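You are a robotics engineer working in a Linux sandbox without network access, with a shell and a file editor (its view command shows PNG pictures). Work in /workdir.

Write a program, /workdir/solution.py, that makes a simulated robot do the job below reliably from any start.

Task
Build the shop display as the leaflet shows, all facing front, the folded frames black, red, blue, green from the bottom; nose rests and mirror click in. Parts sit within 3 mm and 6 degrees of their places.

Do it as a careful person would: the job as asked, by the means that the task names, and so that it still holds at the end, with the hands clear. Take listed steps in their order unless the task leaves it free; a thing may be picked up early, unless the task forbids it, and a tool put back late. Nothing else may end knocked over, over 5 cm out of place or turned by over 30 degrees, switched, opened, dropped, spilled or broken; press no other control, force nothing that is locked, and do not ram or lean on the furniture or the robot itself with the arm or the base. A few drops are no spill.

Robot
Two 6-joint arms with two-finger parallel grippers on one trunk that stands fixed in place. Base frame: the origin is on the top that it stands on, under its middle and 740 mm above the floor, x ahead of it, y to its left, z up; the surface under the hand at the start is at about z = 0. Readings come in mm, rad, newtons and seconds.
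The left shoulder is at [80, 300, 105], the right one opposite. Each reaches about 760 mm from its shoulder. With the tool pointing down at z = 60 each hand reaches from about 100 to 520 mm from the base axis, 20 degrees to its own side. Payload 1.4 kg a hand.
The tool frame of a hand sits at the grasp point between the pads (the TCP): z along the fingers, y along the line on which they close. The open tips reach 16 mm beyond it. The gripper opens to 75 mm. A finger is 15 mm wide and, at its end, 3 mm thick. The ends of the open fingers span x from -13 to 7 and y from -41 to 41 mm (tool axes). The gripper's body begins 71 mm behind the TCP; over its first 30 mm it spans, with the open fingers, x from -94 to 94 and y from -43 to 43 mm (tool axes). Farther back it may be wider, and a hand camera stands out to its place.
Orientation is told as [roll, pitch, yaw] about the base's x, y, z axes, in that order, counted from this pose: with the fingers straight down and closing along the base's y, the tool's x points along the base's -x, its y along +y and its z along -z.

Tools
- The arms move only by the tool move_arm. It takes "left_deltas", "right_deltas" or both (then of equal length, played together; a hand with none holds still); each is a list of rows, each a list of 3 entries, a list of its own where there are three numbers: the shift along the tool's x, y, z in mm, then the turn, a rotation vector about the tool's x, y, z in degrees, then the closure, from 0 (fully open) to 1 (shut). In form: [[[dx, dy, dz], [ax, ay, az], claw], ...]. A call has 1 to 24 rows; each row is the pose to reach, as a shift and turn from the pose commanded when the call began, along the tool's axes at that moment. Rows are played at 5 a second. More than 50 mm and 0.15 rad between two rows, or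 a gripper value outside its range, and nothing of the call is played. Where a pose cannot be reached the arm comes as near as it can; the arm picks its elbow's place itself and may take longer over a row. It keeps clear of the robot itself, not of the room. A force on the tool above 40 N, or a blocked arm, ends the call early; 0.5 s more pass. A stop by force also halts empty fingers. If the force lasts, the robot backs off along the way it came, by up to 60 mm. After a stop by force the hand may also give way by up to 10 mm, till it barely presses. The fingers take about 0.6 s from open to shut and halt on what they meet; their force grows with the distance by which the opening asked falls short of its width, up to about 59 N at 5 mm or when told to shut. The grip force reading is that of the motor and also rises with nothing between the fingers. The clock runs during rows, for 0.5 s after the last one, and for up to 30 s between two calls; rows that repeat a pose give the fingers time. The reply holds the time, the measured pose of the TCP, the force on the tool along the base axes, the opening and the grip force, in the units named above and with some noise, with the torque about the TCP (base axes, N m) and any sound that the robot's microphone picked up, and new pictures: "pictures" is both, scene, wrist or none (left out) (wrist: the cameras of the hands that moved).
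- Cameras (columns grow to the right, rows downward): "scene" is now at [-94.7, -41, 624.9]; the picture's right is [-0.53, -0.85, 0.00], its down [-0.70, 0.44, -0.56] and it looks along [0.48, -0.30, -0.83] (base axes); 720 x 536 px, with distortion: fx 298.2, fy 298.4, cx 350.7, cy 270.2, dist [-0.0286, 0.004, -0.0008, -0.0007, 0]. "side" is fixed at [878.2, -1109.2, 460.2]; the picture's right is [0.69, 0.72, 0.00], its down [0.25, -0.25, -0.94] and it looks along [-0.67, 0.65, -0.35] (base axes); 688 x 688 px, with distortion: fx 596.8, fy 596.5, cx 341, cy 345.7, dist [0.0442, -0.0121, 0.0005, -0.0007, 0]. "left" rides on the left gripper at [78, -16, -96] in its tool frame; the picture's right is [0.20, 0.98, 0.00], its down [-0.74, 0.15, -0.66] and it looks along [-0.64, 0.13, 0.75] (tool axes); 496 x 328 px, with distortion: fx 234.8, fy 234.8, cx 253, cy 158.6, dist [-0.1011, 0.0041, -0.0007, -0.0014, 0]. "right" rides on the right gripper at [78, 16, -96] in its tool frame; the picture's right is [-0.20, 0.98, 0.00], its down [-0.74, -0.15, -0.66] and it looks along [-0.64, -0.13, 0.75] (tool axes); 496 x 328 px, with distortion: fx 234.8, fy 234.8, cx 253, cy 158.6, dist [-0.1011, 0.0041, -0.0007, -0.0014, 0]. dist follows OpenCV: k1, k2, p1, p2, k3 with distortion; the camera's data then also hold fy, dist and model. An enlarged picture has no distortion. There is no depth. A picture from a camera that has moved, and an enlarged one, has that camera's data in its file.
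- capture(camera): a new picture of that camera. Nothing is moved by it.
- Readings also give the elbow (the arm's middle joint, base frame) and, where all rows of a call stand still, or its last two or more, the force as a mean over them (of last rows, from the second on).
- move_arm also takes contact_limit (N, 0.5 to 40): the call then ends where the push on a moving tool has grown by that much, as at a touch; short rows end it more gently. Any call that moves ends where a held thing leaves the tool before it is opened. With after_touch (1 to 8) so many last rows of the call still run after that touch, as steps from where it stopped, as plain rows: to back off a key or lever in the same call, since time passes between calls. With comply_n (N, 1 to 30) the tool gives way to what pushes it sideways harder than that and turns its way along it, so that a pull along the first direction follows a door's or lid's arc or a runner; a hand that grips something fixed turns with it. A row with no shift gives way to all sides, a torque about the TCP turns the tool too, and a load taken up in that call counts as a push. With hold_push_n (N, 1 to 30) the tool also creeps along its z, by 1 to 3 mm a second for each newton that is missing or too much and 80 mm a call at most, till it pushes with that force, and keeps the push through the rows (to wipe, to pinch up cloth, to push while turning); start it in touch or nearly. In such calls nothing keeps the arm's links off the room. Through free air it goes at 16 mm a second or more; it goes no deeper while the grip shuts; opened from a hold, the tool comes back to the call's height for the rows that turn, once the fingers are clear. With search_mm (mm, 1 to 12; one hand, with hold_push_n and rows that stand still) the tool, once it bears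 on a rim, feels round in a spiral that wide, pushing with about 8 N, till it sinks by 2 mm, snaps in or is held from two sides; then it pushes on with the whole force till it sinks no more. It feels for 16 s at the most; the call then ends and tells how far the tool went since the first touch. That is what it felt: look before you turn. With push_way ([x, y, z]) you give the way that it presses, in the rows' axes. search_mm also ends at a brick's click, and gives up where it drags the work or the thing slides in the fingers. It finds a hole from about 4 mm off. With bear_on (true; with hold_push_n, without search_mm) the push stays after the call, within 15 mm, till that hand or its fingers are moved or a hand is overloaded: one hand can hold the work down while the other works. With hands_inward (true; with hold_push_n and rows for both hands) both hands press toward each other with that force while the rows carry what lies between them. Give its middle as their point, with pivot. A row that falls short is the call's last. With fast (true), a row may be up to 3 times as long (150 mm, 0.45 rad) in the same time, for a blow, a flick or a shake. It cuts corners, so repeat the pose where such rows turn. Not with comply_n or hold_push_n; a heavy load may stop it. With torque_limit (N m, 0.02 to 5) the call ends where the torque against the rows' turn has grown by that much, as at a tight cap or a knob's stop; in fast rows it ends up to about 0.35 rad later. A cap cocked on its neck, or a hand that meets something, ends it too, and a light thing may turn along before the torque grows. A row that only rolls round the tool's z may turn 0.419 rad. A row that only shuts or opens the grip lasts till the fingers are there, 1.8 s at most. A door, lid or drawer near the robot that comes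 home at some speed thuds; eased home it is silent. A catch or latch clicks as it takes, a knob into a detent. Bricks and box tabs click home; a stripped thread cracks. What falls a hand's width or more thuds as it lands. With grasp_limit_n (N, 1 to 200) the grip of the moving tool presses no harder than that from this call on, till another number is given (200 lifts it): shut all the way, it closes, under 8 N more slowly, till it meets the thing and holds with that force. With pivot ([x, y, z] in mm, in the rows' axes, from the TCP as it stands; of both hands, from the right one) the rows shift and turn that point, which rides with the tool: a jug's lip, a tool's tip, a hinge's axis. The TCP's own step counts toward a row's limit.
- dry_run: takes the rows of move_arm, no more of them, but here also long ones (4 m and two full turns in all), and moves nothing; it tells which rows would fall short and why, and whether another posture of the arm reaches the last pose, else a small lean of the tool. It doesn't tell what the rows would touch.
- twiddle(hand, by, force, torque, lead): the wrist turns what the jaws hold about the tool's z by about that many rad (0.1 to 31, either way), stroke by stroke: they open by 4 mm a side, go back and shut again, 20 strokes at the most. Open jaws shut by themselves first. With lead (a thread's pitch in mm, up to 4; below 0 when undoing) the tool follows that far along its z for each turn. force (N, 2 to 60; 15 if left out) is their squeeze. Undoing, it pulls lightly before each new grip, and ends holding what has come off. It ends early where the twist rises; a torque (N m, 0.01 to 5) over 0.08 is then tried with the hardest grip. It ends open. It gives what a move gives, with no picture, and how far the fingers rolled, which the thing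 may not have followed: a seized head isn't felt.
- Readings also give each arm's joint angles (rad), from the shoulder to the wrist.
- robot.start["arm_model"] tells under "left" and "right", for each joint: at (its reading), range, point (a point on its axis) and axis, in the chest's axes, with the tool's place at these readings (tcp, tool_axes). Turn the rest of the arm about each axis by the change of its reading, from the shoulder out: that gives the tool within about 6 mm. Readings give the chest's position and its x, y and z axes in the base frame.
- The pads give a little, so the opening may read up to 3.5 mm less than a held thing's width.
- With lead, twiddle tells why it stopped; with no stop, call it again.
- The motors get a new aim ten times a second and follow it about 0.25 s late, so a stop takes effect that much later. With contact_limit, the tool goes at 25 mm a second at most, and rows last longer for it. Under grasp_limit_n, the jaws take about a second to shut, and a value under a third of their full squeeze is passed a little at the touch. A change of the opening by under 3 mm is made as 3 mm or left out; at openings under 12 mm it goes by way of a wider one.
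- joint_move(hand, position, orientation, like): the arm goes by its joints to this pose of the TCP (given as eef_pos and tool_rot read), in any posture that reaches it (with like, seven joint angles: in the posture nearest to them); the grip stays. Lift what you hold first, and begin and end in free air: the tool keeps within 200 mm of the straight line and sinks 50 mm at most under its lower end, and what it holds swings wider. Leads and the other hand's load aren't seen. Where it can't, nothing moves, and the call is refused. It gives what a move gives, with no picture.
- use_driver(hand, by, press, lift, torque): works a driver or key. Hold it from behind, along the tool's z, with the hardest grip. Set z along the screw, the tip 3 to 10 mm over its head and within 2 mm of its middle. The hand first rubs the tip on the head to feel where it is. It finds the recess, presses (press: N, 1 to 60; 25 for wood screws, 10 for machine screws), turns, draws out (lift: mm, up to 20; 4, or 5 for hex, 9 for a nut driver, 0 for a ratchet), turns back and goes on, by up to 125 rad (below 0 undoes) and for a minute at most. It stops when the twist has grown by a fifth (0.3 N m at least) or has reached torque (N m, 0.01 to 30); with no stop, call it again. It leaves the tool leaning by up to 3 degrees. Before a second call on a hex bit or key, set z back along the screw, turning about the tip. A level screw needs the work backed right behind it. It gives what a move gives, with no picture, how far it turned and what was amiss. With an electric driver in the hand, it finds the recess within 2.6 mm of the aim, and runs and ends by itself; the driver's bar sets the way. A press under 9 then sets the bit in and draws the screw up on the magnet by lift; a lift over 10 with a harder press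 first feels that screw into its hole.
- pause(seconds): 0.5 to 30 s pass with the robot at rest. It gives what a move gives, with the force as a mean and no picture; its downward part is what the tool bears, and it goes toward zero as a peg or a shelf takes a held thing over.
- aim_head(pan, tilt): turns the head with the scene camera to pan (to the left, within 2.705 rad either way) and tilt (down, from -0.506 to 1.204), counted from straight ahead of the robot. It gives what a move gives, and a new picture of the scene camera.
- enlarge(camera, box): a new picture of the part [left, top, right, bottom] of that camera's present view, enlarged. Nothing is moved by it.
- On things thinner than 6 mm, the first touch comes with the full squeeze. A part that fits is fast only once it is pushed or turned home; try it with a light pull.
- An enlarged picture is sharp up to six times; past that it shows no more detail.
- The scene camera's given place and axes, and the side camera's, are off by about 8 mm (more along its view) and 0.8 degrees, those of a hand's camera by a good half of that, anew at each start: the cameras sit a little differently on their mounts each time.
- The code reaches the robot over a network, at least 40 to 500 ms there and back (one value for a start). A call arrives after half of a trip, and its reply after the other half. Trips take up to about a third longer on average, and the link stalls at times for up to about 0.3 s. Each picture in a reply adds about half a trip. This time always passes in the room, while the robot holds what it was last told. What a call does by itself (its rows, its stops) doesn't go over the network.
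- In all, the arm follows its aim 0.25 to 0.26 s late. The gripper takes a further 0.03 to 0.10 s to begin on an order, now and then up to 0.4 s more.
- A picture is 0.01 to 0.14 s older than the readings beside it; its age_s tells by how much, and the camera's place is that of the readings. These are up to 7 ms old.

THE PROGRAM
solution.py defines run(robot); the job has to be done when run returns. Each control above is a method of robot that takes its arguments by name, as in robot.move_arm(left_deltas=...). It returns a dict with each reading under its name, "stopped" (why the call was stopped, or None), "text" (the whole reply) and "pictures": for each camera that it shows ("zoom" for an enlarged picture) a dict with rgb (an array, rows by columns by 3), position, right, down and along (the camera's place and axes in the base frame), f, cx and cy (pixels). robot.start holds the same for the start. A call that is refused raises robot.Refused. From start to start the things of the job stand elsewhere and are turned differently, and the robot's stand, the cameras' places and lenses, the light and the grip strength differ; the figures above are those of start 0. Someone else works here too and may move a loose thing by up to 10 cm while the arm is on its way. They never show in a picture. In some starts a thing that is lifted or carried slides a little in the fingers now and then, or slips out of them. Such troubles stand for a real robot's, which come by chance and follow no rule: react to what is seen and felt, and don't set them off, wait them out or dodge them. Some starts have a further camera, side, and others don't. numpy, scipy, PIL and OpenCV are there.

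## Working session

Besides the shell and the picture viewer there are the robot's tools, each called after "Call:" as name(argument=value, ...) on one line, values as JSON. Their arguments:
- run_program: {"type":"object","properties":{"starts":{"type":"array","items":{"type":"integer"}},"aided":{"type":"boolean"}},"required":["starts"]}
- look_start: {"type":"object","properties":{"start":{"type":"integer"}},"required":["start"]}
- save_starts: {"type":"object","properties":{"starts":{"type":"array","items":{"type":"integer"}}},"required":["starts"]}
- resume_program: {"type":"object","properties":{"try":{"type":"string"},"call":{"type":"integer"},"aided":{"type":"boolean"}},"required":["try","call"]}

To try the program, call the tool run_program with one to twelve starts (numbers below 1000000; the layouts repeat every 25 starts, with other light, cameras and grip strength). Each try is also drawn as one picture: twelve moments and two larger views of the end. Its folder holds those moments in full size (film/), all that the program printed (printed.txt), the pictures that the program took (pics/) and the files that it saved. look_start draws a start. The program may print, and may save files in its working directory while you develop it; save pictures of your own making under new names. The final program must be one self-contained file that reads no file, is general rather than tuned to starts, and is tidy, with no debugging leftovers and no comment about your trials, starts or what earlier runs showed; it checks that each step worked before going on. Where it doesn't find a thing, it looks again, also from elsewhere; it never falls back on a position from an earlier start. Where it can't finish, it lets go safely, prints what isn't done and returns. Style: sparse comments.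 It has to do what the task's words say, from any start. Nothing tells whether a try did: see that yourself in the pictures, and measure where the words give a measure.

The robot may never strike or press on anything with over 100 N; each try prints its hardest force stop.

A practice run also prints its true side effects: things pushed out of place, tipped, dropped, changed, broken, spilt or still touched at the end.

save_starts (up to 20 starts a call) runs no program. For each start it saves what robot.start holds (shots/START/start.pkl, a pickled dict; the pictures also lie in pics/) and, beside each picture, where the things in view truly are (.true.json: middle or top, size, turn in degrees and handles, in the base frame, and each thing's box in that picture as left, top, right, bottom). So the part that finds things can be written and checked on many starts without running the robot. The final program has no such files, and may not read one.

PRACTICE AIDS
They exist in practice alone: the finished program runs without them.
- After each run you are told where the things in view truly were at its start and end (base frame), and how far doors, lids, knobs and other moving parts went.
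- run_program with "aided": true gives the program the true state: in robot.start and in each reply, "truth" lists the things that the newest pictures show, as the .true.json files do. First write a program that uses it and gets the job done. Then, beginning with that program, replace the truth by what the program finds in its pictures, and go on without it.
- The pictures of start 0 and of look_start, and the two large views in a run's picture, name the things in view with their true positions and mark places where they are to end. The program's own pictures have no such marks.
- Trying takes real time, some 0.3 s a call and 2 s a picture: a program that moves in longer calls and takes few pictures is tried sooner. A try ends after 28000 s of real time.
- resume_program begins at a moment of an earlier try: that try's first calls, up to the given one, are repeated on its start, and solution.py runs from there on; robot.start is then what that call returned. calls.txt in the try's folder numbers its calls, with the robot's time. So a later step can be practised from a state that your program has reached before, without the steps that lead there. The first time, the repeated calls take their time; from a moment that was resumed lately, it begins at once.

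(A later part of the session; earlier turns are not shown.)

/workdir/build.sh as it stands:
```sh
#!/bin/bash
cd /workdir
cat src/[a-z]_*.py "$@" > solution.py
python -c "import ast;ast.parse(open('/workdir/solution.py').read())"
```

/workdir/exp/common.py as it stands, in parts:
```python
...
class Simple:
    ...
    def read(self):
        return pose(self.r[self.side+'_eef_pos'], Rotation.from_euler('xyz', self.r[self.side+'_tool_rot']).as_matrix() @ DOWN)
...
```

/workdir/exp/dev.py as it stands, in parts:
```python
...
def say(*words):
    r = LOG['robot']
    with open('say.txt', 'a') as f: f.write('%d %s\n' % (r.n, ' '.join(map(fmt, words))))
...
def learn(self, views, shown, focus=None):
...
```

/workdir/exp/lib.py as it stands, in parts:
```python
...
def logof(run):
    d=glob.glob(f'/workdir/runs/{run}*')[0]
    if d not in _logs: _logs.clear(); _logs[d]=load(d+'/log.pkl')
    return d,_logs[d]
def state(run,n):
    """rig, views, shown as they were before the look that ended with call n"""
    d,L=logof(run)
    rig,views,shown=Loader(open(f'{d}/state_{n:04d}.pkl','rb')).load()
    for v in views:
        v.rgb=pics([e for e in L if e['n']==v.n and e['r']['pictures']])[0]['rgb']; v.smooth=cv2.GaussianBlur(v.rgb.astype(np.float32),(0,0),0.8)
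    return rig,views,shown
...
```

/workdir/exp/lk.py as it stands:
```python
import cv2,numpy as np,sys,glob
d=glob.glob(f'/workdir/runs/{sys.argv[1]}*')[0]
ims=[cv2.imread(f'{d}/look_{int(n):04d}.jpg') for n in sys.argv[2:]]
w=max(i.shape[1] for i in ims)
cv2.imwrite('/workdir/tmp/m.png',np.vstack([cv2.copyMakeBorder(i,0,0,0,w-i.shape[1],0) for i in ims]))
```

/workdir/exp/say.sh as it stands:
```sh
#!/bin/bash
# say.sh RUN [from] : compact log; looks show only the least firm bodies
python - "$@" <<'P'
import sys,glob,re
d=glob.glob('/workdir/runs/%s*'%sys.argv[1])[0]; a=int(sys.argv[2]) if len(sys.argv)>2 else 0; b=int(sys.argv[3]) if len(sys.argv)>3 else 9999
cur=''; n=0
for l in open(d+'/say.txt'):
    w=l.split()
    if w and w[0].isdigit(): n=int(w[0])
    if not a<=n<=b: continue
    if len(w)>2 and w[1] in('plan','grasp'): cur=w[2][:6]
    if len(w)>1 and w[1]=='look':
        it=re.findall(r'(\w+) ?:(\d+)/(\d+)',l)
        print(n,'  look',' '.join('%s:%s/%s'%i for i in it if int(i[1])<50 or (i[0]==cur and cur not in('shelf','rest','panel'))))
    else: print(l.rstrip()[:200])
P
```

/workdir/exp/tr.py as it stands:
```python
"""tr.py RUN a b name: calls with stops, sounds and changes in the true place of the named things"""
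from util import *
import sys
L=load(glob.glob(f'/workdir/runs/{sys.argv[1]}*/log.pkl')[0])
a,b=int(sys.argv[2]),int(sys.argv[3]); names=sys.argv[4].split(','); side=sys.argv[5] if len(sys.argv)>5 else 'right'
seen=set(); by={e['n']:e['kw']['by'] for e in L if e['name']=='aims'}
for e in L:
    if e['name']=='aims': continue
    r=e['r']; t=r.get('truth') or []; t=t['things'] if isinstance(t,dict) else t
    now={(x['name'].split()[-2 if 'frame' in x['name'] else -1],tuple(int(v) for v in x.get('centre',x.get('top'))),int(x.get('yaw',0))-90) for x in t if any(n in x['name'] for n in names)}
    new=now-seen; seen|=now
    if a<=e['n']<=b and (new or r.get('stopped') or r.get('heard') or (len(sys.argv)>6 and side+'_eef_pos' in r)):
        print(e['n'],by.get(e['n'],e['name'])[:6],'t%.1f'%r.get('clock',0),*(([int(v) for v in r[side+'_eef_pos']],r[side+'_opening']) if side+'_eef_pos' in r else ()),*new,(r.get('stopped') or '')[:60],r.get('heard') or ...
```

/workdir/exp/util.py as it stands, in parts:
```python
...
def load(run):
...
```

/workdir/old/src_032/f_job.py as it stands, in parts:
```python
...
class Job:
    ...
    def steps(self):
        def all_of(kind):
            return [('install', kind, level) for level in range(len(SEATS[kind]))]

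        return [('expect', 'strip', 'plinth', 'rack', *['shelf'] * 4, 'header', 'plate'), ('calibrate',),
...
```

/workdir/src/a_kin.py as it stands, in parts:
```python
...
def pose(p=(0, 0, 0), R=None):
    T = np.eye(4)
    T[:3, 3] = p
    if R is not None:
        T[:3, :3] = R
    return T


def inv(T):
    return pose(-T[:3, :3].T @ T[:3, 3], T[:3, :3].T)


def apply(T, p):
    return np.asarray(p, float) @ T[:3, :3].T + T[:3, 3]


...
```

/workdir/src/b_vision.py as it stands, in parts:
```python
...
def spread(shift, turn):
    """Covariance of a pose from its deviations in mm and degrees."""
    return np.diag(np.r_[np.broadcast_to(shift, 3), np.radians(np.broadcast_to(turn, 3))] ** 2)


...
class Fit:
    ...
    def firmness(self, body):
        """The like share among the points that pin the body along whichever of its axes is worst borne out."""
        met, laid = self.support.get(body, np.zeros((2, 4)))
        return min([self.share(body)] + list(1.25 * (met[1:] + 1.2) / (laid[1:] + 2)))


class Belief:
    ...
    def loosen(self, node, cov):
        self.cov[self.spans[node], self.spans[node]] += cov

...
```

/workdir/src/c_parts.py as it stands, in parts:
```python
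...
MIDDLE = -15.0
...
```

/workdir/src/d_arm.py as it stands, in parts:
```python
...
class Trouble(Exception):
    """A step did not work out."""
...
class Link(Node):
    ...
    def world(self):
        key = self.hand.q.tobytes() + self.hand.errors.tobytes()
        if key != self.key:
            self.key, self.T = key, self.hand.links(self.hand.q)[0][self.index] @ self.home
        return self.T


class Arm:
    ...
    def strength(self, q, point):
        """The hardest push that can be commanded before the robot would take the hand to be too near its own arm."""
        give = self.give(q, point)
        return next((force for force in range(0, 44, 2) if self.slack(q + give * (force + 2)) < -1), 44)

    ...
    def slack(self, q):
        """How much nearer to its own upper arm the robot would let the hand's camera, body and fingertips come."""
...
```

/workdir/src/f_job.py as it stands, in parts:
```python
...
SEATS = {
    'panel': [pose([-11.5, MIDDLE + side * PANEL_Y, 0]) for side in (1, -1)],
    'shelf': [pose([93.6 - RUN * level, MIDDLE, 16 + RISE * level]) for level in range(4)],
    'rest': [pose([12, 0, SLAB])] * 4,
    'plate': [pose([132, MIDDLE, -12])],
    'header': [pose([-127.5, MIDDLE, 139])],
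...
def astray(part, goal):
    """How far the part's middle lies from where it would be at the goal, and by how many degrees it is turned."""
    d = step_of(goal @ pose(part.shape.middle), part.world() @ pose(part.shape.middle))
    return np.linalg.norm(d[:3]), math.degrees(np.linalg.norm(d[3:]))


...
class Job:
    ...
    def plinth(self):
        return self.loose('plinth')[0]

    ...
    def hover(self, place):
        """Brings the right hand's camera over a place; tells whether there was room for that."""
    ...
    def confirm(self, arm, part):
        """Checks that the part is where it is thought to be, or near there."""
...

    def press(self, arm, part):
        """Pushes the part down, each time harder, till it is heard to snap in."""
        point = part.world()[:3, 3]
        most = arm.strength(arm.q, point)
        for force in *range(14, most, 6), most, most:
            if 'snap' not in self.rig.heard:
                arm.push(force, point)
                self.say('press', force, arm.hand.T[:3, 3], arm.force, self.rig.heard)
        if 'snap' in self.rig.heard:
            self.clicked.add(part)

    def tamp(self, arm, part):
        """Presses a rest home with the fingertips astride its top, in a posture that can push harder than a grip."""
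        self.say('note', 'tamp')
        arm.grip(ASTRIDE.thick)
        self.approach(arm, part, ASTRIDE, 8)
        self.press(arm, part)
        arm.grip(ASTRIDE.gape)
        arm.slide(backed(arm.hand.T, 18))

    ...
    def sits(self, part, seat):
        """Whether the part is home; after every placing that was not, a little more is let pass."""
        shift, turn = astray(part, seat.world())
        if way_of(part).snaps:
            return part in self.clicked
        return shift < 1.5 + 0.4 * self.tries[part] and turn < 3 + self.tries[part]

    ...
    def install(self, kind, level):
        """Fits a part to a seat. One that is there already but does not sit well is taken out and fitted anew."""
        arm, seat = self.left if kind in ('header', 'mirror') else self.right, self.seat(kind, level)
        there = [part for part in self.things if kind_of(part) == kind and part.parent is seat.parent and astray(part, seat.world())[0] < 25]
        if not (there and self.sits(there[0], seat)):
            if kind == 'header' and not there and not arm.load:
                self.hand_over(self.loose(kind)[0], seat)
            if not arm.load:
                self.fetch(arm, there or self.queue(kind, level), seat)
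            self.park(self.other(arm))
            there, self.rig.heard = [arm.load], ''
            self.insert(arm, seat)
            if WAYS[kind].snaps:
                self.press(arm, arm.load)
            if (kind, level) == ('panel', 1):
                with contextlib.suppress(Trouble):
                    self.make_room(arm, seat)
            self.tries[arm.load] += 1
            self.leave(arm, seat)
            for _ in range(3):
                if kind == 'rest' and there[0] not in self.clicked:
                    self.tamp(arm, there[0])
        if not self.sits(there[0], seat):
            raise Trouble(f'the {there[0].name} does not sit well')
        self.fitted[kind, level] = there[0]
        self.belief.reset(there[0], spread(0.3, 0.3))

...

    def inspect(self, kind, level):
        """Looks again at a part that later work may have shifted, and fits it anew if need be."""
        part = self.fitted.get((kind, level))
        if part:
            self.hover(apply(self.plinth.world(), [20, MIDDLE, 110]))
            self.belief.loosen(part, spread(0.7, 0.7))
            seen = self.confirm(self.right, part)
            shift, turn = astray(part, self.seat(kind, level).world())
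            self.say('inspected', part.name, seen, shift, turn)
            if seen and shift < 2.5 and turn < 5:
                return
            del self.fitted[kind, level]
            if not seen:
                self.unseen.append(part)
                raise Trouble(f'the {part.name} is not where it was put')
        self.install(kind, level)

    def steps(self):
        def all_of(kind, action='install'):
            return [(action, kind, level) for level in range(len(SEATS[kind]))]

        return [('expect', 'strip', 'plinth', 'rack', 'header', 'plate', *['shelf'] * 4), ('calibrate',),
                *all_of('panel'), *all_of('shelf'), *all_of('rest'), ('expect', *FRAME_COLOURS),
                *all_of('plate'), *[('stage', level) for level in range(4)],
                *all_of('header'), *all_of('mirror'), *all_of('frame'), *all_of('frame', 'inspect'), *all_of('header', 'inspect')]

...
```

```bash
cd /workdir; python exp/sum.py 037; cd exp; for r in 108 133 132; do echo "## $r"; python tr.py 037_start$r 600 2000 header | tail -14; done
```

```text
## 037_start108
 [0 expectstri] [0 calibrate] {12 found 1 rack [ 282.29 -531.94 0.01] -0.09}  [26 panel0]hs [67 panel1]hDDDDs [128 shelf0]hs [184 shelf1]hs [224 shelf2] !237 the shelf is not where it was seen!  {254 found 1 shelf [340.65 -69.95 -2.61] -9.14} hs
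[292 shelf3] !310 the right arm was stopped: stopped in row 10 (right hand): the held th!  {319 found 0 shelf [ 271.13 -106.45 -0.52] -0.43} hs [360 rest0]hppS
[405 rest1]hpppS [455 rest2]hpppS [498 rest3]hpppps {547 tamp} ppppppp {571 tamp} ppppp [594 expectblac] [594 plate0] {628 found 1 black [ 282.1 -667.43 0.01] 10.57}  {629 found 1 red [ 451.93 -634.29 -0.01] -4.82}  {630 found 1 blue [ 224.32 -665.3 -0. ] 11.03}  {631 found 1 green [ 358.65 -706.24 -0.01] 9.01} hs
[682 stage0] [682 stage1] Rhs [721 stage2] [721 stage3] [721 header0]hhhhs [829 mirror0]hhhppS [912 frame0]hs [955 frame1]hs [999 frame2]hs [1044 frame3]hs
[1098 inspectfra]True 0.56 0.25 [1103 inspectfra]True 0.74 0.28 [1108 inspectfra]True 1.09 0.67 [1113 inspectfra]True 0.72 0.36 [1118 inspecthea]True 1.41 1.76
## 037_start132
 [0 expectstri] [0 calibrate] [18 panel0]hs [56 panel1]hhs [108 shelf0]hs [148 shelf1] !165 the right arm was stopped: stopped in row 8 (right hand): the held thi!  {174 found 0 shelf [271.46 -60.72 -0.22] 7.54} hs
[215 shelf2] R !227 the shelf is not where it was seen!  {232 found 0 shelf [352.57 -69.05 0.4 ] -1.62} hs [273 shelf3]hs [310 rest0]hpppS [355 rest1]hppS
[402 rest2]hppppps[-0.0,0.0,1.9|0.0,0.0,-0.1],1.00, {454 tamp} ppppppp {476 tamp} ppppppp {499 tamp} ppp [519 rest3]hppppps {576 tamp} pppp [597 expectblac]
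[597 plate0] {626 found 1 black [ 314.47 -714.66 -0.01] -4.81}  {627 found 1 blue [ 217.52 -675.93 -0. ] -23.61}  {628 found 1 green [ 390.38 -728.81 0. ] -8.00} hs
[678 stage0] [678 stage1] Rh !724 the red is not where it was put!  {742 found 1 red [ 214.62 -112.3 -0.33] 90.21}  [747 stage2] [747 stage3] Rhs [792 header0]hhs
[878 mirror0]hppppS [930 frame0]hs [973 frame1]hs [1017 frame2]hs [1061 frame3]hhs [1120 inspectfra]True 0.64 0.51 [1125 inspectfra]True 0.71 0.46 [1130 inspectfra]True 0.93 0.77
[1135 inspectfra]True 1.16 0.66 [1140 inspecthea]True 0.29 0.37
## 037_start133
 [0 expectstri] [0 calibrate] [18 panel0]hs [56 panel1]hDDDDDs [113 shelf0]hs [153 shelf1]hs [190 shelf2]hs [233 shelf3]hs [267 rest0]hpppS [313 rest1]hpppS
[355 rest2]hppppps {412 tamp} pppp [431 rest3]hpppppS [478 expectblac] [478 plate0] {512 found 1 black [ 282.91 -667.57 0.01] 10.57}  {513 found 1 red [ 451.71 -634.28 -0. ] -4.95}  {514 found 1 blue [ 225.16 -665.82 -0.01] 11.06}  {515 found 1 green [ 359.27 -706.23 -0.01] 9.18} hs
[560 stage0] [560 stage1] Rhs [599 stage2] [599 stage3] [599 header0]hhs [674 mirror0]hppS [721 frame0]hs [777 frame1]hs [820 frame2]hs [861 frame3]hs [910 inspectfra]True 0.22 0.58
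[915 inspectfra]True 0.82 0.30 [920 inspectfra]True 0.84 0.78 [925 inspectfra]True 0.76 0.62 [930 inspecthea]True 1.42 0.48
## 108
802 dip t1858.3 [209, -533, 205] 20.1 ('board', (169, -359, 196), 2)  
803 trim t1860.8 [209, -533, 205] 20.1 ('board', (169, -359, 197), 2)  
808 dip t1870.2 [209, -533, 205] 20.1 ('board', (169, -358, 195), 2)  
812 trim t1879.5 [209, -533, 205] 20.1 ('board', (169, -358, 194), 3)  
813 trim t1882.0 [209, -533, 205] 20.1 ('board', (169, -359, 201), 2)  
814 trim t1884.7 [209, -533, 205] 20.1 ('board', (170, -359, 200), 3)  
816 trim t1889.8 [209, -533, 205] 20.1 ('board', (169, -357, 195), 2)  
817 trim t1892.4 [209, -533, 205] 20.1 ('board', (169, -358, 200), 2)  
818 pause t1893.9 [209, -533, 205] 20.1 ('board', (169, -358, 199), 2)  
821 dip t1899.7 [209, -533, 205] 20.1 ('board', (169, -358, 198), 2)  
823 dip t1904.3 [209, -533, 205] 20.1 ('board', (169, -359, 194), 2)  
825 grip t1907.5 [209, -533, 205] 20.1 ('board', (171, -359, 194), 2)  
908 push t2104.9 [208, -533, 205] 20.1 ('board', (170, -359, 194), 2)  
909 push t2110.7 [208, -533, 205] 20.1  snap
## 133
642 slide t1388.8 [209, -531, 204] 20.1 ('board', (168, -361, 211), 3)  
643 trim t1391.3 [209, -531, 204] 20.1 ('board', (165, -363, 216), 3)  
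644 trim t1393.7 [209, -531, 204] 20.1 ('board', (166, -363, 224), 3)  
648 trim t1399.7 [209, -531, 204] 20.1 ('board', (169, -361, 218), 3)  
649 trim t1402.2 [209, -531, 204] 20.1 ('board', (168, -361, 217), 3)  
650 trim t1404.6 [209, -531, 204] 20.1 ('board', (166, -361, 217), 3)  
651 trim t1407.1 [209, -531, 204] 20.1 ('board', (167, -361, 217), 3)  
652 trim t1409.5 [209, -531, 204] 20.1 ('board', (167, -362, 217), 3)  
656 trim t1415.8 [209, -531, 204] 20.1 ('board', (169, -362, 219), 3)  
658 dip t1420.5 [209, -531, 204] 20.1 ('board', (169, -362, 216), 3)  
659 dip t1422.5 [209, -531, 204] 20.1 ('board', (168, -363, 212), 3)  
660 slide t1425.9 [209, -531, 204] 20.1 ('board', (168, -362, 194), 3)  
661 trim t1428.3 [209, -531, 204] 20.1 ('board', (168, -361, 199), 3)  
718 push t1550.5 [209, -531, 204] 20.1  snap
## 132
851 trim t1648.2 [210, -532, 202] 20.4 ('board', (160, -348, 217), 6)  
852 trim t1650.4 [210, -532, 202] 20.4 ('board', (156, -349, 219), 5)  
853 trim t1652.6 [210, -532, 202] 20.4 ('board', (160, -349, 219), 6)  
861 dip t1662.3 [210, -532, 202] 20.4 ('board', (161, -349, 214), 6)  
862 slide t1665.6 [210, -532, 202] 20.4 ('board', (159, -348, 197), 6)  
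863 trim t1667.8 [210, -532, 202] 20.4 ('board', (160, -348, 198), 6)  
867 trim t1673.8 [210, -532, 203] 20.4 ('board', (159, -349, 198), 6)  
868 trim t1676.0 [210, -532, 203] 20.4 ('board', (160, -349, 198), 6)  
869 trim t1678.3 [210, -532, 203] 20.4 ('board', (159, -348, 199), 6)  
870 dip t1680.1 [210, -532, 203] 20.4 ('board', (160, -349, 195), 6)  
872 dip t1683.8 [210, -532, 203] 20.4 ('board', (160, -350, 195), 6)  
873 grip t1685.0 [210, -532, 203] 20.4 ('board', (160, -350, 194), 6)  
874 grip t1686.4 [210, -532, 203] 20.4 ('board', (159, -350, 194), 6)  
926 push t1797.7 [209, -532, 204] 20.4 stopped in row 13 (left hand): the arm was blocked; the comm snap
```

```bash
cd /workdir/exp && nproc && free -g | head -2 && python - <<'P'
from util import *
import time,collections
for r in ('108','133','132'):
    L=[e for e in load(glob.glob(f'/workdir/runs/037_start{r}/log.pkl')[0])]
    t=np.array([e['t'] for e in L]); print(r,time.strftime('%H:%M',time.gmtime(t[0])),time.strftime('%H:%M',time.gmtime(t[-1])))
    c=collections.defaultdict(list)
    for e,d in zip(L[1:],np.diff(t)): c[e['name']].append(d)
    print({k:(len(v),round(float(np.median(v)),1),int(sum(v))) for k,v in c.items()})
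P
```

```text
2
               total        used        free      shared  buff/cache   available
Mem:               3           0           2           0           1           3
108 02:42 04:15
{'enlarge': (262, 1.8, 604), 'joint_move': (6, 3.1, 68), 'move_arm': (572, 5.6, 4232), 'aims': (558, 0.0, 2), 'pause': (142, 2.4, 374), 'capture': (141, 1.8, 271)}
133 02:42 03:55
{'enlarge': (226, 1.6, 406), 'joint_move': (6, 3.7, 84), 'move_arm': (450, 5.5, 3353), 'aims': (435, 0.0, 2), 'capture': (128, 1.6, 202), 'pause': (125, 2.4, 330)}
132 02:42 04:05
{'enlarge': (274, 1.2, 426), 'joint_move': (10, 3.1, 83), 'move_arm': (570, 5.1, 4037), 'aims': (548, 0.0, 2), 'capture': (145, 1.0, 142), 'pause': (146, 1.7, 293)}
```

```bash
cd /workdir && exp/say.sh 037_start108 498 594; exp/say.sh 037_start132 425 600 | grep -v look; cd exp; python tr.py 037_start108 520 600 rest right all | cut -c1-170
```

```text
498 seated rest [0.0 0.0 0.0 | 0.0 0.0 0.0] 1.00 snap
498 == 11 install rest 3
498 plan rest 5.25 [346.05  91.27  13.63]
504   look 
509   look 
511 grasp rest [-0.0 0.2 -0.9 | -0.3 0.3 -0.1]
512 closed 18.80
517   look 
517 held [0.4 0.0 -0.6 | 0.1 0.2 -0.2]
524   look 
531   look 
532 hover 0 [0. 0.] [-0.4 -0.3 -0.1 | -0.8 0.6 0.4] [0.3  0.27 0.27]
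533 dipped [ 0.48 -0.16 -2.73] [-1.1  1.3  0. ]
534 lowered [0.7 0.6 1.4 | 0.2 0.1 -0.0] [ 0.  -1.4  2.9]
535 press 14 [ 229.89 -357.17  152.05] [-1.3 -0.7  0.1]
536 press 20 [ 229.92 -357.4   152.09] [-0.3 -0.4  1.3]
537 press 26 [ 229.71 -357.2   151.97] [-1.6 -1.   0. ]
539 press 26 [ 229.66 -357.34  152.23] [-0.2  0.1  0.1]
547   look 
547 seated rest [0.3 0.3 1.3 | 0.1 0.1 -0.1] 1.00
547 note tamp
554   look 
560   look 
563 press 14 [ 235.78 -357.66  169.36] [ 0.3  0.8 -0.5]
564 press 20 [ 233.95 -357.75  166.72] [ 0.2 -0.1 -0.9]
565 press 26 [ 231.78 -357.73  166.9 ] [ 1.9 -0.2  0.3]
566 press 32 [ 230.23 -357.98  166.39] [0.2 0.1 1.6]
567 press 38 [ 229.58 -358.18  166.03] [-1.1  0.1  1. ]
568 press 44 [ 229.31 -358.6   165.87] [-1.   0.6  1.4]
569 press 44 [ 228.97 -358.75  165.77] [0.4 1.7 1.4]
571 note tamp
578   look 
584   look 
587 press 14 [ 236.49 -358.04  166.58] [-0.5  0.   0.7]
588 press 20 [ 236.32 -357.75  166.21] [-1.5 -0.8  2.2]
589 press 26 [ 236.16 -357.81  166.35] [ 0.4 -0.9  1.6]
590 press 32 [ 236.44 -358.04  169.23] [ 0.9  0.  -0.5]
592 press 38 [ 231.71 -355.97  167.26] [-1.3 -0.2  1.7] snap
594 == 12 expect black red blue green
594 == 13 install plate 0
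425 held [-0.1 0.1 -1.0 | 0.0 0.7 0.2]
437 hover 0 [0. 0.] [-0.1 -0.1 -0.8 | -0.0 -0.2 0.1] [0.33 0.24 0.29]
438 dipped [-0.54  0.47 -3.29] [-0.9 -0.6  0.6]
439 lowered [0.2 0.5 1.6 | -0.1 -0.5 0.1] [ 1.3 -1.   3.5]
440 press 14 [ 277.3  -338.36  122.5 ] [-0.9 -0.5  0.9]
441 press 20 [ 277.3  -338.29  122.48] [-0.8 -0.2  2.4]
442 press 26 [ 276.98 -338.97  122.48] [-0.6 -0.1  1.5]
444 press 28 [ 277.07 -339.11  122.39] [-0.7 -0.2  1.5]
446 press 28 [ 272.6  -339.67  116.15] [ 2.3 -0.5 22.1]
454 seated rest [-0.0 0.0 1.9 | 0.0 0.0 -0.1] 1.00
454 note tamp
468 press 14 [ 281.41 -339.13  136.65] [-0.1  1.   0.2]
469 press 20 [ 281.19 -339.39  136.09] [ 1.4 -0.5  3.4]
470 press 26 [ 281.09 -339.99  135.81] [ 0.6 -0.4  3.7]
471 press 32 [ 280.85 -340.09  135.88] [1.7 0.4 2.6]
472 press 38 [ 280.87 -340.36  135.84] [1.2 0.7 1.5]
473 press 44 [ 280.75 -340.1   135.77] [0.  0.9 2.9]
474 press 44 [ 280.69 -340.1   135.76] [0.3 0.5 3.2]
476 note tamp
491 press 14 [ 281.66 -338.8   136.19] [-0.1 -0.3 -0.2]
492 press 20 [ 281.81 -338.99  138.49] [ 0.2 -0.2  1.2]
493 press 26 [ 280.38 -339.23  136.39] [ 0.  -0.3  1.5]
494 press 32 [ 279.77 -339.47  135.93] [0.3 0.  2. ]
495 press 38 [ 279.91 -339.7   135.88] [-0.1 -0.2  1.4]
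496 press 44 [ 279.74 -339.84  135.78] [0.7 0.4 2.2]
497 press 44 [ 279.51 -340.34  135.84] [0.6 0.  0.6]
499 note tamp
515 press 14 [ 282.98 -339.07  136.23] [-1.2  0.1 -1.5]
516 press 20 [ 284.03 -339.39  139.39] [0.  0.7 0.8]
517 press 26 [ 277.19 -340.24  134.46] [-0.5  0.7 -0.1] snap
519 == 11 install rest 3
519 plan rest 5.75 [336.68  94.45  13.67]
538 grasp rest [-0.1 0.1 -0.1 | 0.2 -0.5 0.7]
539 closed 19.60
544 held [0.1 0.1 -0.2 | 0.1 0.7 0.1]
559 hover 0 [0. 0.] [-0.1 0.3 -0.3 | -0.1 0.1 -0.0] [0.39 0.29 0.34]
560 dipped [ 0.2   0.64 -3.06] [-0.5  0.   0.5]
561 lowered [-0.2 -0.9 1.5 | -0.1 -0.4 -0.4] [1.1 0.4 2.1]
562 press 14 [ 220.27 -347.44  151.32] [-0.2 -0.9  0.1]
563 press 20 [ 219.68 -347.44  151.43] [-0.8 -0.4  0.3]
564 press 26 [ 219.82 -346.73  151.46] [-1.2 -0.7  0.6]
566 press 28 [ 219.5  -346.61  151.34] [-0.4 -0.1 -0.1]
568 press 28 [ 219.41 -346.48  151.38] [-0.9  0.2 -0.2]
576 seated rest [-0.1 0.2 1.5 | 0.2 0.0 -0.7] 1.00
576 note tamp
592 press 14 [ 225.64 -346.11  166.56] [ 1.2 -0.2  0.8]
593 press 20 [ 225.56 -346.17  166.18] [ 0.7 -0.3  1.4]
594 press 26 [ 225.54 -346.64  165.92] [-0.1  0.   1. ]
595 press 32 [ 225.73 -346.59  164.86] [-0.1  0.   1.4] snap
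597 == 12 expect black red blue green
597 == 13 install plate 0
520 settle t1213.4 [224, -356, 168] 18.8 ('rest', (228, -358, 157), 2)  
521 pause t1214.9 [224, -357, 168] 18.8 ('rest', (228, -358, 158), 2)  
525 slide t1222.3 [223, -351, 159] 18.8 ('rest', (227, -354, 149), 2)  
526 trim t1225.0 [223, -355, 156] 18.8 ('rest', (227, -357, 146), 2)  
527 trim t1227.5 [224, -353, 156] 18.8 ('rest', (228, -355, 146), 3)  
528 pause t1229.1 [224, -353, 156] 18.8  
532 trim t1237.3 [224, -354, 157] 18.8 ('rest', (228, -355, 147), 2)  
533 dip t1239.5 [225, -354, 151] 18.8 ('rest', (229, -356, 140), 2)  
534 slide t1241.9 [225, -353, 150] 18.8 ('rest', (229, -355, 140), 2)  
535 push t1247.7 [225, -353, 150] 18.8  
536 push t1253.5 [225, -353, 150] 18.8  
537 push t1259.3 [225, -353, 150] 18.8  
538 joint_ t1260.5 [225, -353, 150] 18.8  
539 push t1266.3 [225, -353, 150] 18.8  
540 joint_ t1267.5 [225, -353, 150] 18.8  
541 grip t1269.7 [225, -352, 150] 20.1 ('rest', (229, -354, 140), 2)  
542 grip t1271.2 [225, -352, 150] 31.4  
543 slide t1274.1 [218, -351, 167] 31.4  
544 pause t1275.7 [218, -351, 167] 31.4  
548 grip t1284.1 [219, -350, 168] 8.2  
549 follow t1287.5 [227, -353, 186] 8.2  
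550 settle t1291.3 [229, -352, 187] 8.2  
551 pause t1292.9 [229, -352, 187] 8.2  
555 slide t1300.3 [229, -353, 177] 8.2  
556 trim t1303.1 [230, -353, 175] 8.2  
557 pause t1304.6 [230, -353, 175] 8.2  
561 slide t1312.0 [231, -353, 169] 8.2  
562 trim t1314.6 [231, -353, 166] 8.2  
563 push t1321.0 [231, -353, 168] 8.2 ('rest', (229, -355, 140), 3)  
564 push t1326.9 [229, -353, 165] 8.2  
565 push t1332.8 [226, -353, 166] 8.2  
566 push t1338.6 [225, -353, 165] 7.3  
567 push t1344.5 [224, -354, 165] 7.9 ('rest', (228, -355, 140), 3)  
568 push t1350.3 [224, -354, 165] 7.9 ('rest', (228, -355, 140), 2)  
569 push t1356.1 [224, -354, 165] 7.9  
570 grip t1357.7 [224, -354, 165] 22.1 ('rest', (229, -355, 140), 5)  
571 slide t1360.5 [222, -355, 183] 22.1  
572 grip t1362.1 [222, -354, 184] 7.9  
573 follow t1363.8 [225, -353, 188] 7.9  
574 settle t1367.6 [226, -352, 189] 7.9  
575 pause t1369.1 [226, -352, 189] 7.9  
579 slide t1377.7 [229, -353, 177] 7.9  
580 trim t1380.3 [230, -353, 176] 7.9  
581 pause t1381.8 [230, -353, 175] 7.9  
585 slide t1388.7 [230, -354, 169] 7.9  
586 trim t1391.3 [232, -354, 166] 7.9  
587 push t1397.2 [231, -354, 165] 8.2  
588 push t1403.0 [231, -353, 165] 8.6  
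589 push t1408.8 [231, -353, 165] 8.6 ('rest', (228, -355, 140), 5)  
590 push t1414.9 [231, -353, 168] 8.9 ('rest', (229, -355, 140), 4) stopped in row 24 (right hand): the held thing left the tool 
591 joint_ t1416.1 [231, -354, 168] 8.9  
592 push t1421.9 [226, -351, 166] 7.9 ('rest', (229, -355, 138), 2)  snap
593 grip t1423.5 [226, -351, 166] 21.8 ('rest', (229, -362, 139), 2) ('rest', (345, -354, 79), 2) ('rest', (403, -350, 49), 2)  
594 slide t1426.4 [222, -352, 183] 21.8 ('rest', (229, -356, 138), 2)  
```

```bash
cd /workdir/exp && cat > hd1.py <<'P'
from lib import *
import sys,re
for run in sys.argv[1:]:
    d,L=logof(run); S=open(d+'/say.txt').read()
    ns=[int(n) for n in re.findall(r'^(\d+) (?:seated|inspected) header',S,re.M)]
    for n in ns:
        print(run,n,end=': ')
        for dy in (0,-3,3,-6,6,-10,10):
            rig,views,shown=state(run,n); h=rig.focus; T0=h.T.copy()
            h.T=h.T@pose([0,dy,0])
            fit=rig.learn(views,shown,h); s=fit.support.get(h,np.zeros((2,4)))
            print('%+d>%.1f f%d(%.0f/%.0f)'%(dy,(inv(SEATS['header'][0])@h.T)[1,3],100*fit.firmness(h),s[0,2],s[1,2]),end='  ',flush=True)
        print()
P
OMP_NUM_THREADS=1 python hd1.py 037_start108 037_start133 037_start132
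```

```text
037_start108 829: +0>-1.2 f87(4/5)  -3>-1.6 f87(4/5)  +3>3.0 f53(0/2)  -6>-6.0 f30(0/5)  +6>5.9 f36(0/3)  -10>-10.0 f23(0/6)  +10>10.0 f33(0/4)  
037_start108 1122: +0>-1.3 f99(20/21)  -3>-2.3 f55(7/17)  +3>-0.6 f99(19/21)  -6>-7.1 f7(0/18)  +6>4.9 f22(2/16)  -10>-11.1 f7(0/17)  +10>8.9 f8(0/16)  
037_start133 674: +0>-1.4 f95(5/6)  -3>-1.8 f94(5/6)  +3>3.0 f28(0/4)  -6>-6.0 f29(0/4)  +6>5.2 f37(1/5)  -10>-10.0 f21(0/7)  +10>10.3 f35(1/5)  
037_start133 934: +0>-1.4 f99(18/18)  -3>-2.1 f99(16/17)  +3>-0.6 f99(17/18)  -6>-7.4 f8(0/16)  +6>4.6 f13(1/14)  -10>-11.4 f8(0/16)  +10>8.6 f13(1/14)  
037_start132 878: +0>-0.2 f96(3/3)  -3>-0.9 f91(2/3)  +3>3.0 f45(0/2)  -6>-6.0 f25(0/5)  +6>5.9 f42(0/2)  -10>-10.0 f23(0/6)  +10>9.8 f40(0/2)  
037_start132 1144: +0>0.1 f99(14/15)  -3>-2.0 f57(5/12)  +3>1.0 f99(15/15)  -6>-5.9 f30(3/15)  +6>6.1 f25(2/12)  -10>-9.9 f9(0/13)  +10>10.1 f18(1/12)  
```

```bash
cd /workdir && python - <<'P'
p='src/f_job.py'; s=open(p).read()
def rep(a,b,n=1):
    global s
    assert s.count(a)==n,(a,s.count(a))
    s=s.replace(a,b)
rep('''    def press(self, arm, part):
        """Pushes the part down, each time harder, till it is heard to snap in."""
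        point = part.world()[:3, 3]
        most = arm.strength(arm.q, point)
''','''    def press(self, arm, part, most):
        """Pushes the part down, each time harder, till it is heard to snap in."""
        point = part.world()[:3, 3]
        most = min(most, arm.strength(arm.q, point))
''')
rep("self.press(arm, part)\n","self.press(arm, part, 56)\n")
rep("self.press(arm, arm.load)\n","self.press(arm, arm.load, 44)\n")
a=s.index("    def inspect(self, kind, level):"); b=s.index("    def steps(self):")
s=s[:a]+'''    def inspect(self, kind, level):
        part, seat = self.fitted[kind, level], self.seat(kind, level)
        self.belief.loosen(part, spread([0.7, 2.5, 0.7], 0.7))
        seen = self.confirm(self.right, part)
        shift, turn = astray(part, seat.world())
        self.say('inspected', part.name, seen, shift, turn)
        if not (seen and (shift < 2.1 and turn < 5 or self.sits(part, seat))):
            del self.fitted[kind, level]
            self.unseen += [] if seen else [part]
            raise Trouble(f'the {part.name} has shifted')

    def review(self):
        """Looks again at the parts that later work can shift, after fitting anew those that it has shifted."""
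        places = [('header', 0)] + [('frame', level) for level in range(4)]
        for place in places:
            if place not in self.fitted:
                self.install(*place)
        self.hover(apply(self.plinth.world(), [20, MIDDLE, 110]))
        for place in places:
            self.inspect(*place)

'''+s[b:]
rep('''        def all_of(kind, action='install'):
            return [(action, kind, level) for level in range(len(SEATS[kind]))]
''','''        def all_of(kind):
            return [('install', kind, level) for level in range(len(SEATS[kind]))]
''')
rep("*all_of('frame'), *all_of('frame', 'inspect'), *all_of('header', 'inspect')]","*all_of('frame'), ('review',)]")
open(p,'w').write(s)
p='src/d_arm.py'; s=open(p).read()
rep("range(0, 44, 2) if self.slack(q + give * (force + 2)) < -1), 44)","range(0, 56, 2) if self.slack(q + give * (force + 2)) < -1), 56)")
open(p,'w').write(s)
P
cd exp; cat > hd2.py <<'P'
from lib import *
import sys,re
for run in sys.argv[1:]:
    d,L=logof(run); S=open(d+'/say.txt').read()
    ns=[int(n) for n in re.findall(r'^(\d+) (?:inspected)',S,re.M)]
    for n in ns:
        print(run,n,end=': ')
        for dy in (0,-3,3,-6,6):
            rig,views,shown=state(run,n); h=rig.focus; T0=h.T.copy()
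            h.T=h.T@pose([0,dy,0]); rig.belief.loosen(h,spread([0,2.4,0],0))
            fit=rig.learn(views,shown,h); s=fit.support.get(h,np.zeros((2,4)))
            print('%+d>%.1f f%d(%.0f/%.0f)'%(dy,(inv(SEATS['header'][0] if h.name=='header' else np.eye(4))@h.T)[1,3],100*fit.firmness(h),s[0,2],s[1,2]),end='  ',flush=True)
        print(h.name)
P
(OMP_NUM_THREADS=1 python hd2.py 037_start108 > ../tmp/a.txt &); OMP_NUM_THREADS=1 python hd2.py 037_start132; cat ../tmp/a.txt; cd ..; exp/say.sh 037_start132 700 745
```

```text
037_start132 1125: +0>-0.5 f77(61/86)  -3>-0.6 f77(61/85)  +3>-0.5 f77(59/85)  -6>-0.6 f78(62/85)  +6>-0.4 f78(61/86)  black
037_start132 1130: +0>-0.2 f86(49/64)  -3>-0.2 f86(49/64)  +3>-0.1 f86(49/64)  -6>-0.3 f86(49/63)  +6>-0.0 f85(48/63)  red
037_start132 1135: +0>0.3 f86(55/63)  -3>0.3 f86(56/63)  +3>0.4 f86(55/63)  -6>0.2 f86(56/63)  +6>0.5 f86(55/62)  blue
037_start132 1140: +0>0.8 f71(20/33)  -3>0.6 f71(21/33)  +3>0.9 f71(19/32)  -6>0.4 f67(18/32)  +6>1.1 f71(20/33)  green
037_start132 1144: +0>0.1 f98(14/15)  -3>0.0 f98(14/15)  +3>0.2 f99(14/15)  -6>-0.2 f55(5/11)  +6>6.1 f18(1/12)  header
037_start108 1103: +0>-0.2 f73(58/85)  -3>-0.2 f73(59/85)  +3>-0.1 f73(58/85)  -6>-0.3 f73(60/85)  +6>-0.1 f73(58/84)  black
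037_start108 1108: +0>-0.4 f84(50/69)  -3>-0.5 f84(50/69)  +3>-0.3 f83(49/69)  -6>-0.5 f84(50/69)  +6>-0.3 f84(50/70)  red
037_start108 1113: +0>0.3 f81(59/75)  -3>0.2 f81(61/76)  +3>0.4 f81(62/77)  -6>0.1 f82(64/77)  +6>0.4 f81(60/76)  blue
037_start108 1118: +0>0.1 f63(17/31)  -3>0.0 f64(17/31)  +3>0.2 f64(17/31)  -6>-0.1 f63(17/31)  +6>0.4 f62(16/31)  green
037_start108 1122: +0>-1.3 f99(20/21)  -3>-1.4 f99(20/21)  +3>-1.2 f99(20/21)  -6>-7.1 f7(0/18)  703   look 
703 held [0.0 -0.8 -1.0 | 0.1 -0.1 -1.1]
710   look 
712 hover 0 [0. 0.] [-0.8 0.2 0.1 | 0.7 0.1 -0.3] [2.37 2.45 0.52]
713 dipped [ 1.06 -1.51 -0.77] [-0.8 -2.3  1.6]
720   look 
724   look 
724 trouble the red is not where it was put
742 note found 1 red [ 214.62 -112.3    -0.33] 90.21
```

```bash
cd /workdir && grep -E '^(703|710|720|724|7[34][0-9]) ' runs/037_start132/say.txt | cut -c1-200; cd exp; python tr.py 037_start132 700 745 oval right all | cut -c1-150 | head -30; python lk.py 037_start132 720 724
```

```text
703   look 1.1s rack:98/138 black:87/280 green:82/172 red:77/172 blue:86/34
703 held [0.0 -0.8 -1.0 | 0.1 -0.1 -1.1]
710   look 1.5s plinth:71/83 header:88/88 header:95/351 strip:81/53 panel:53/36 shelf:65/18 shelf:67/11 shelf:75/10 shelf:73/12 red:70/67
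720   look 1.4s header:99/166 header:85/228 strip:80/13 plinth:60/33 panel:58/32 shelf:73/21
724   look 1.4s header:99/165 header:84/232 strip:80/15 plinth:70/32 panel:73/32 shelf:79/21
724 trouble the red is not where it was put
742 note found 1 red [ 214.62 -112.3    -0.33] 90.21
747   look 1.2s plinth:55/113 header:95/161 header:99/151 red:87/592 strip:100/70 mirror:93/28 panel:90/36 shelf:98/123 shelf:100/25 shelf:100/30 shelf:98/54
747 later red 7.00
747 == 16 stage 2
747 later blue 7.00
747 == 17 stage 3
747 later green 0.50
747 relay 7.00 [215. -62.   0.] 90.00
700 pause t1381.4 [446, -630, 50] 14.8  
702 captur t0.0 ('oval', (442, -681, 29), -5)  
704 move_a t1389.1 [481, -268, 404] 14.8 ('oval', (524, -299, 409), 40)  
705 follow t1394.2 [156, -124, 59] 14.8 ('oval', (209, -114, 39), 90)  
706 settle t1397.6 [155, -124, 59] 14.8 ('oval', (208, -114, 40), 90)  
707 pause t1398.7 [155, -124, 59] 14.8  
711 slide t1402.9 [156, -120, 46] 14.8 ('oval', (209, -110, 27), 89)  
712 trim t1405.2 [157, -122, 44] 14.8 ('oval', (211, -112, 26), 89)  
713 dip t1407.0 [157, -124, 39] 14.8 ('oval', (210, -115, 20), 89)  
714 grip t1408.2 [157, -124, 39] 14.8  
715 grip t1409.4 [157, -124, 39] 22.9 ('oval', (210, -114, 20), 89)  
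716 slide t1411.7 [146, -123, 54] 22.9  
717 pause t1412.8 [146, -123, 54] 22.9  
721 pause t1415.8 [146, -123, 55] 22.9  
725 pause t1419.3 [147, -122, 55] 22.9  
726 slide t1421.7 [135, -122, 73] 22.9  
736 follow t1435.9 [174, -155, 151] 22.9  
737 pause t1437.0 [174, -155, 151] 22.9  
743 follow t1446.2 [174, -154, 150] 22.9  
744 pause t1447.3 [174, -154, 150] 22.9  
```

View /workdir/tmp/m.png

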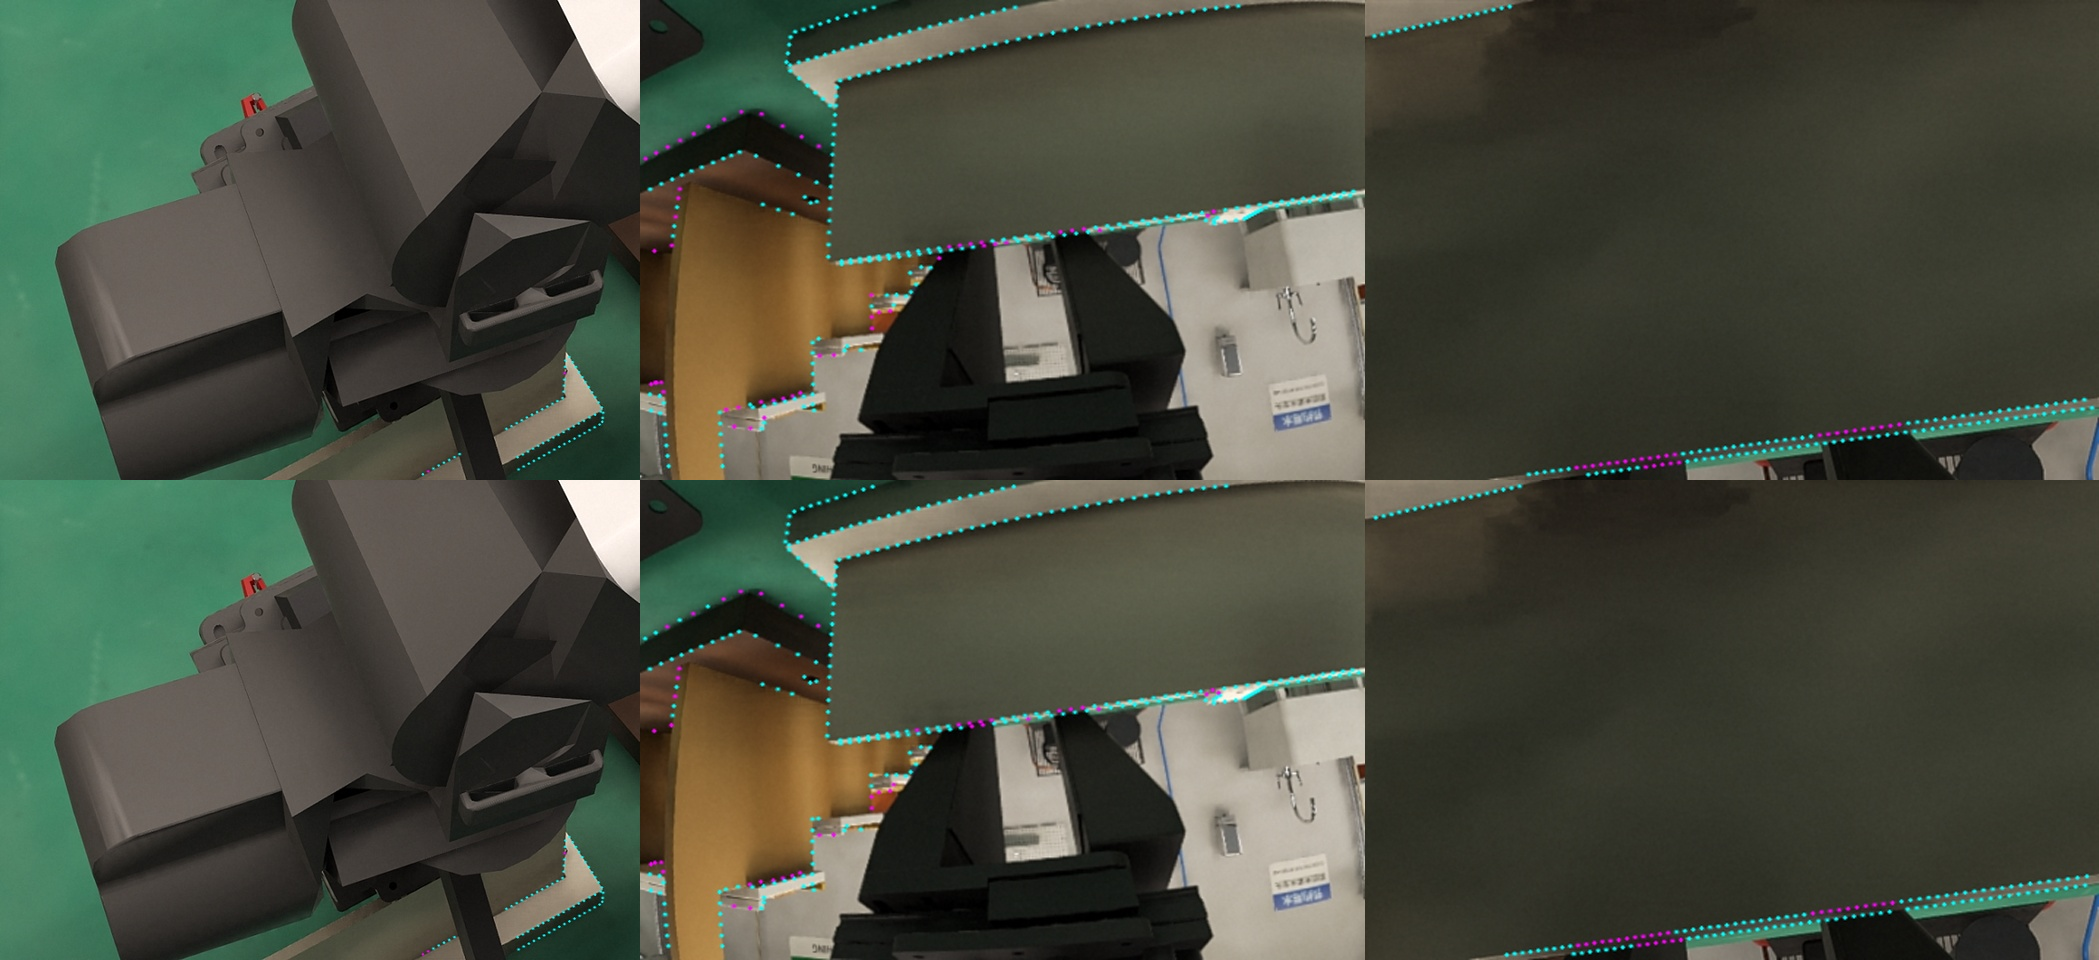

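```bash
cd /workdir && ./build.sh exp/dev.py && mkdir -p old/src_038 && cp src/* old/src_038/ && grep -n "truth" solution.py | head
```

```text
(no output)
```

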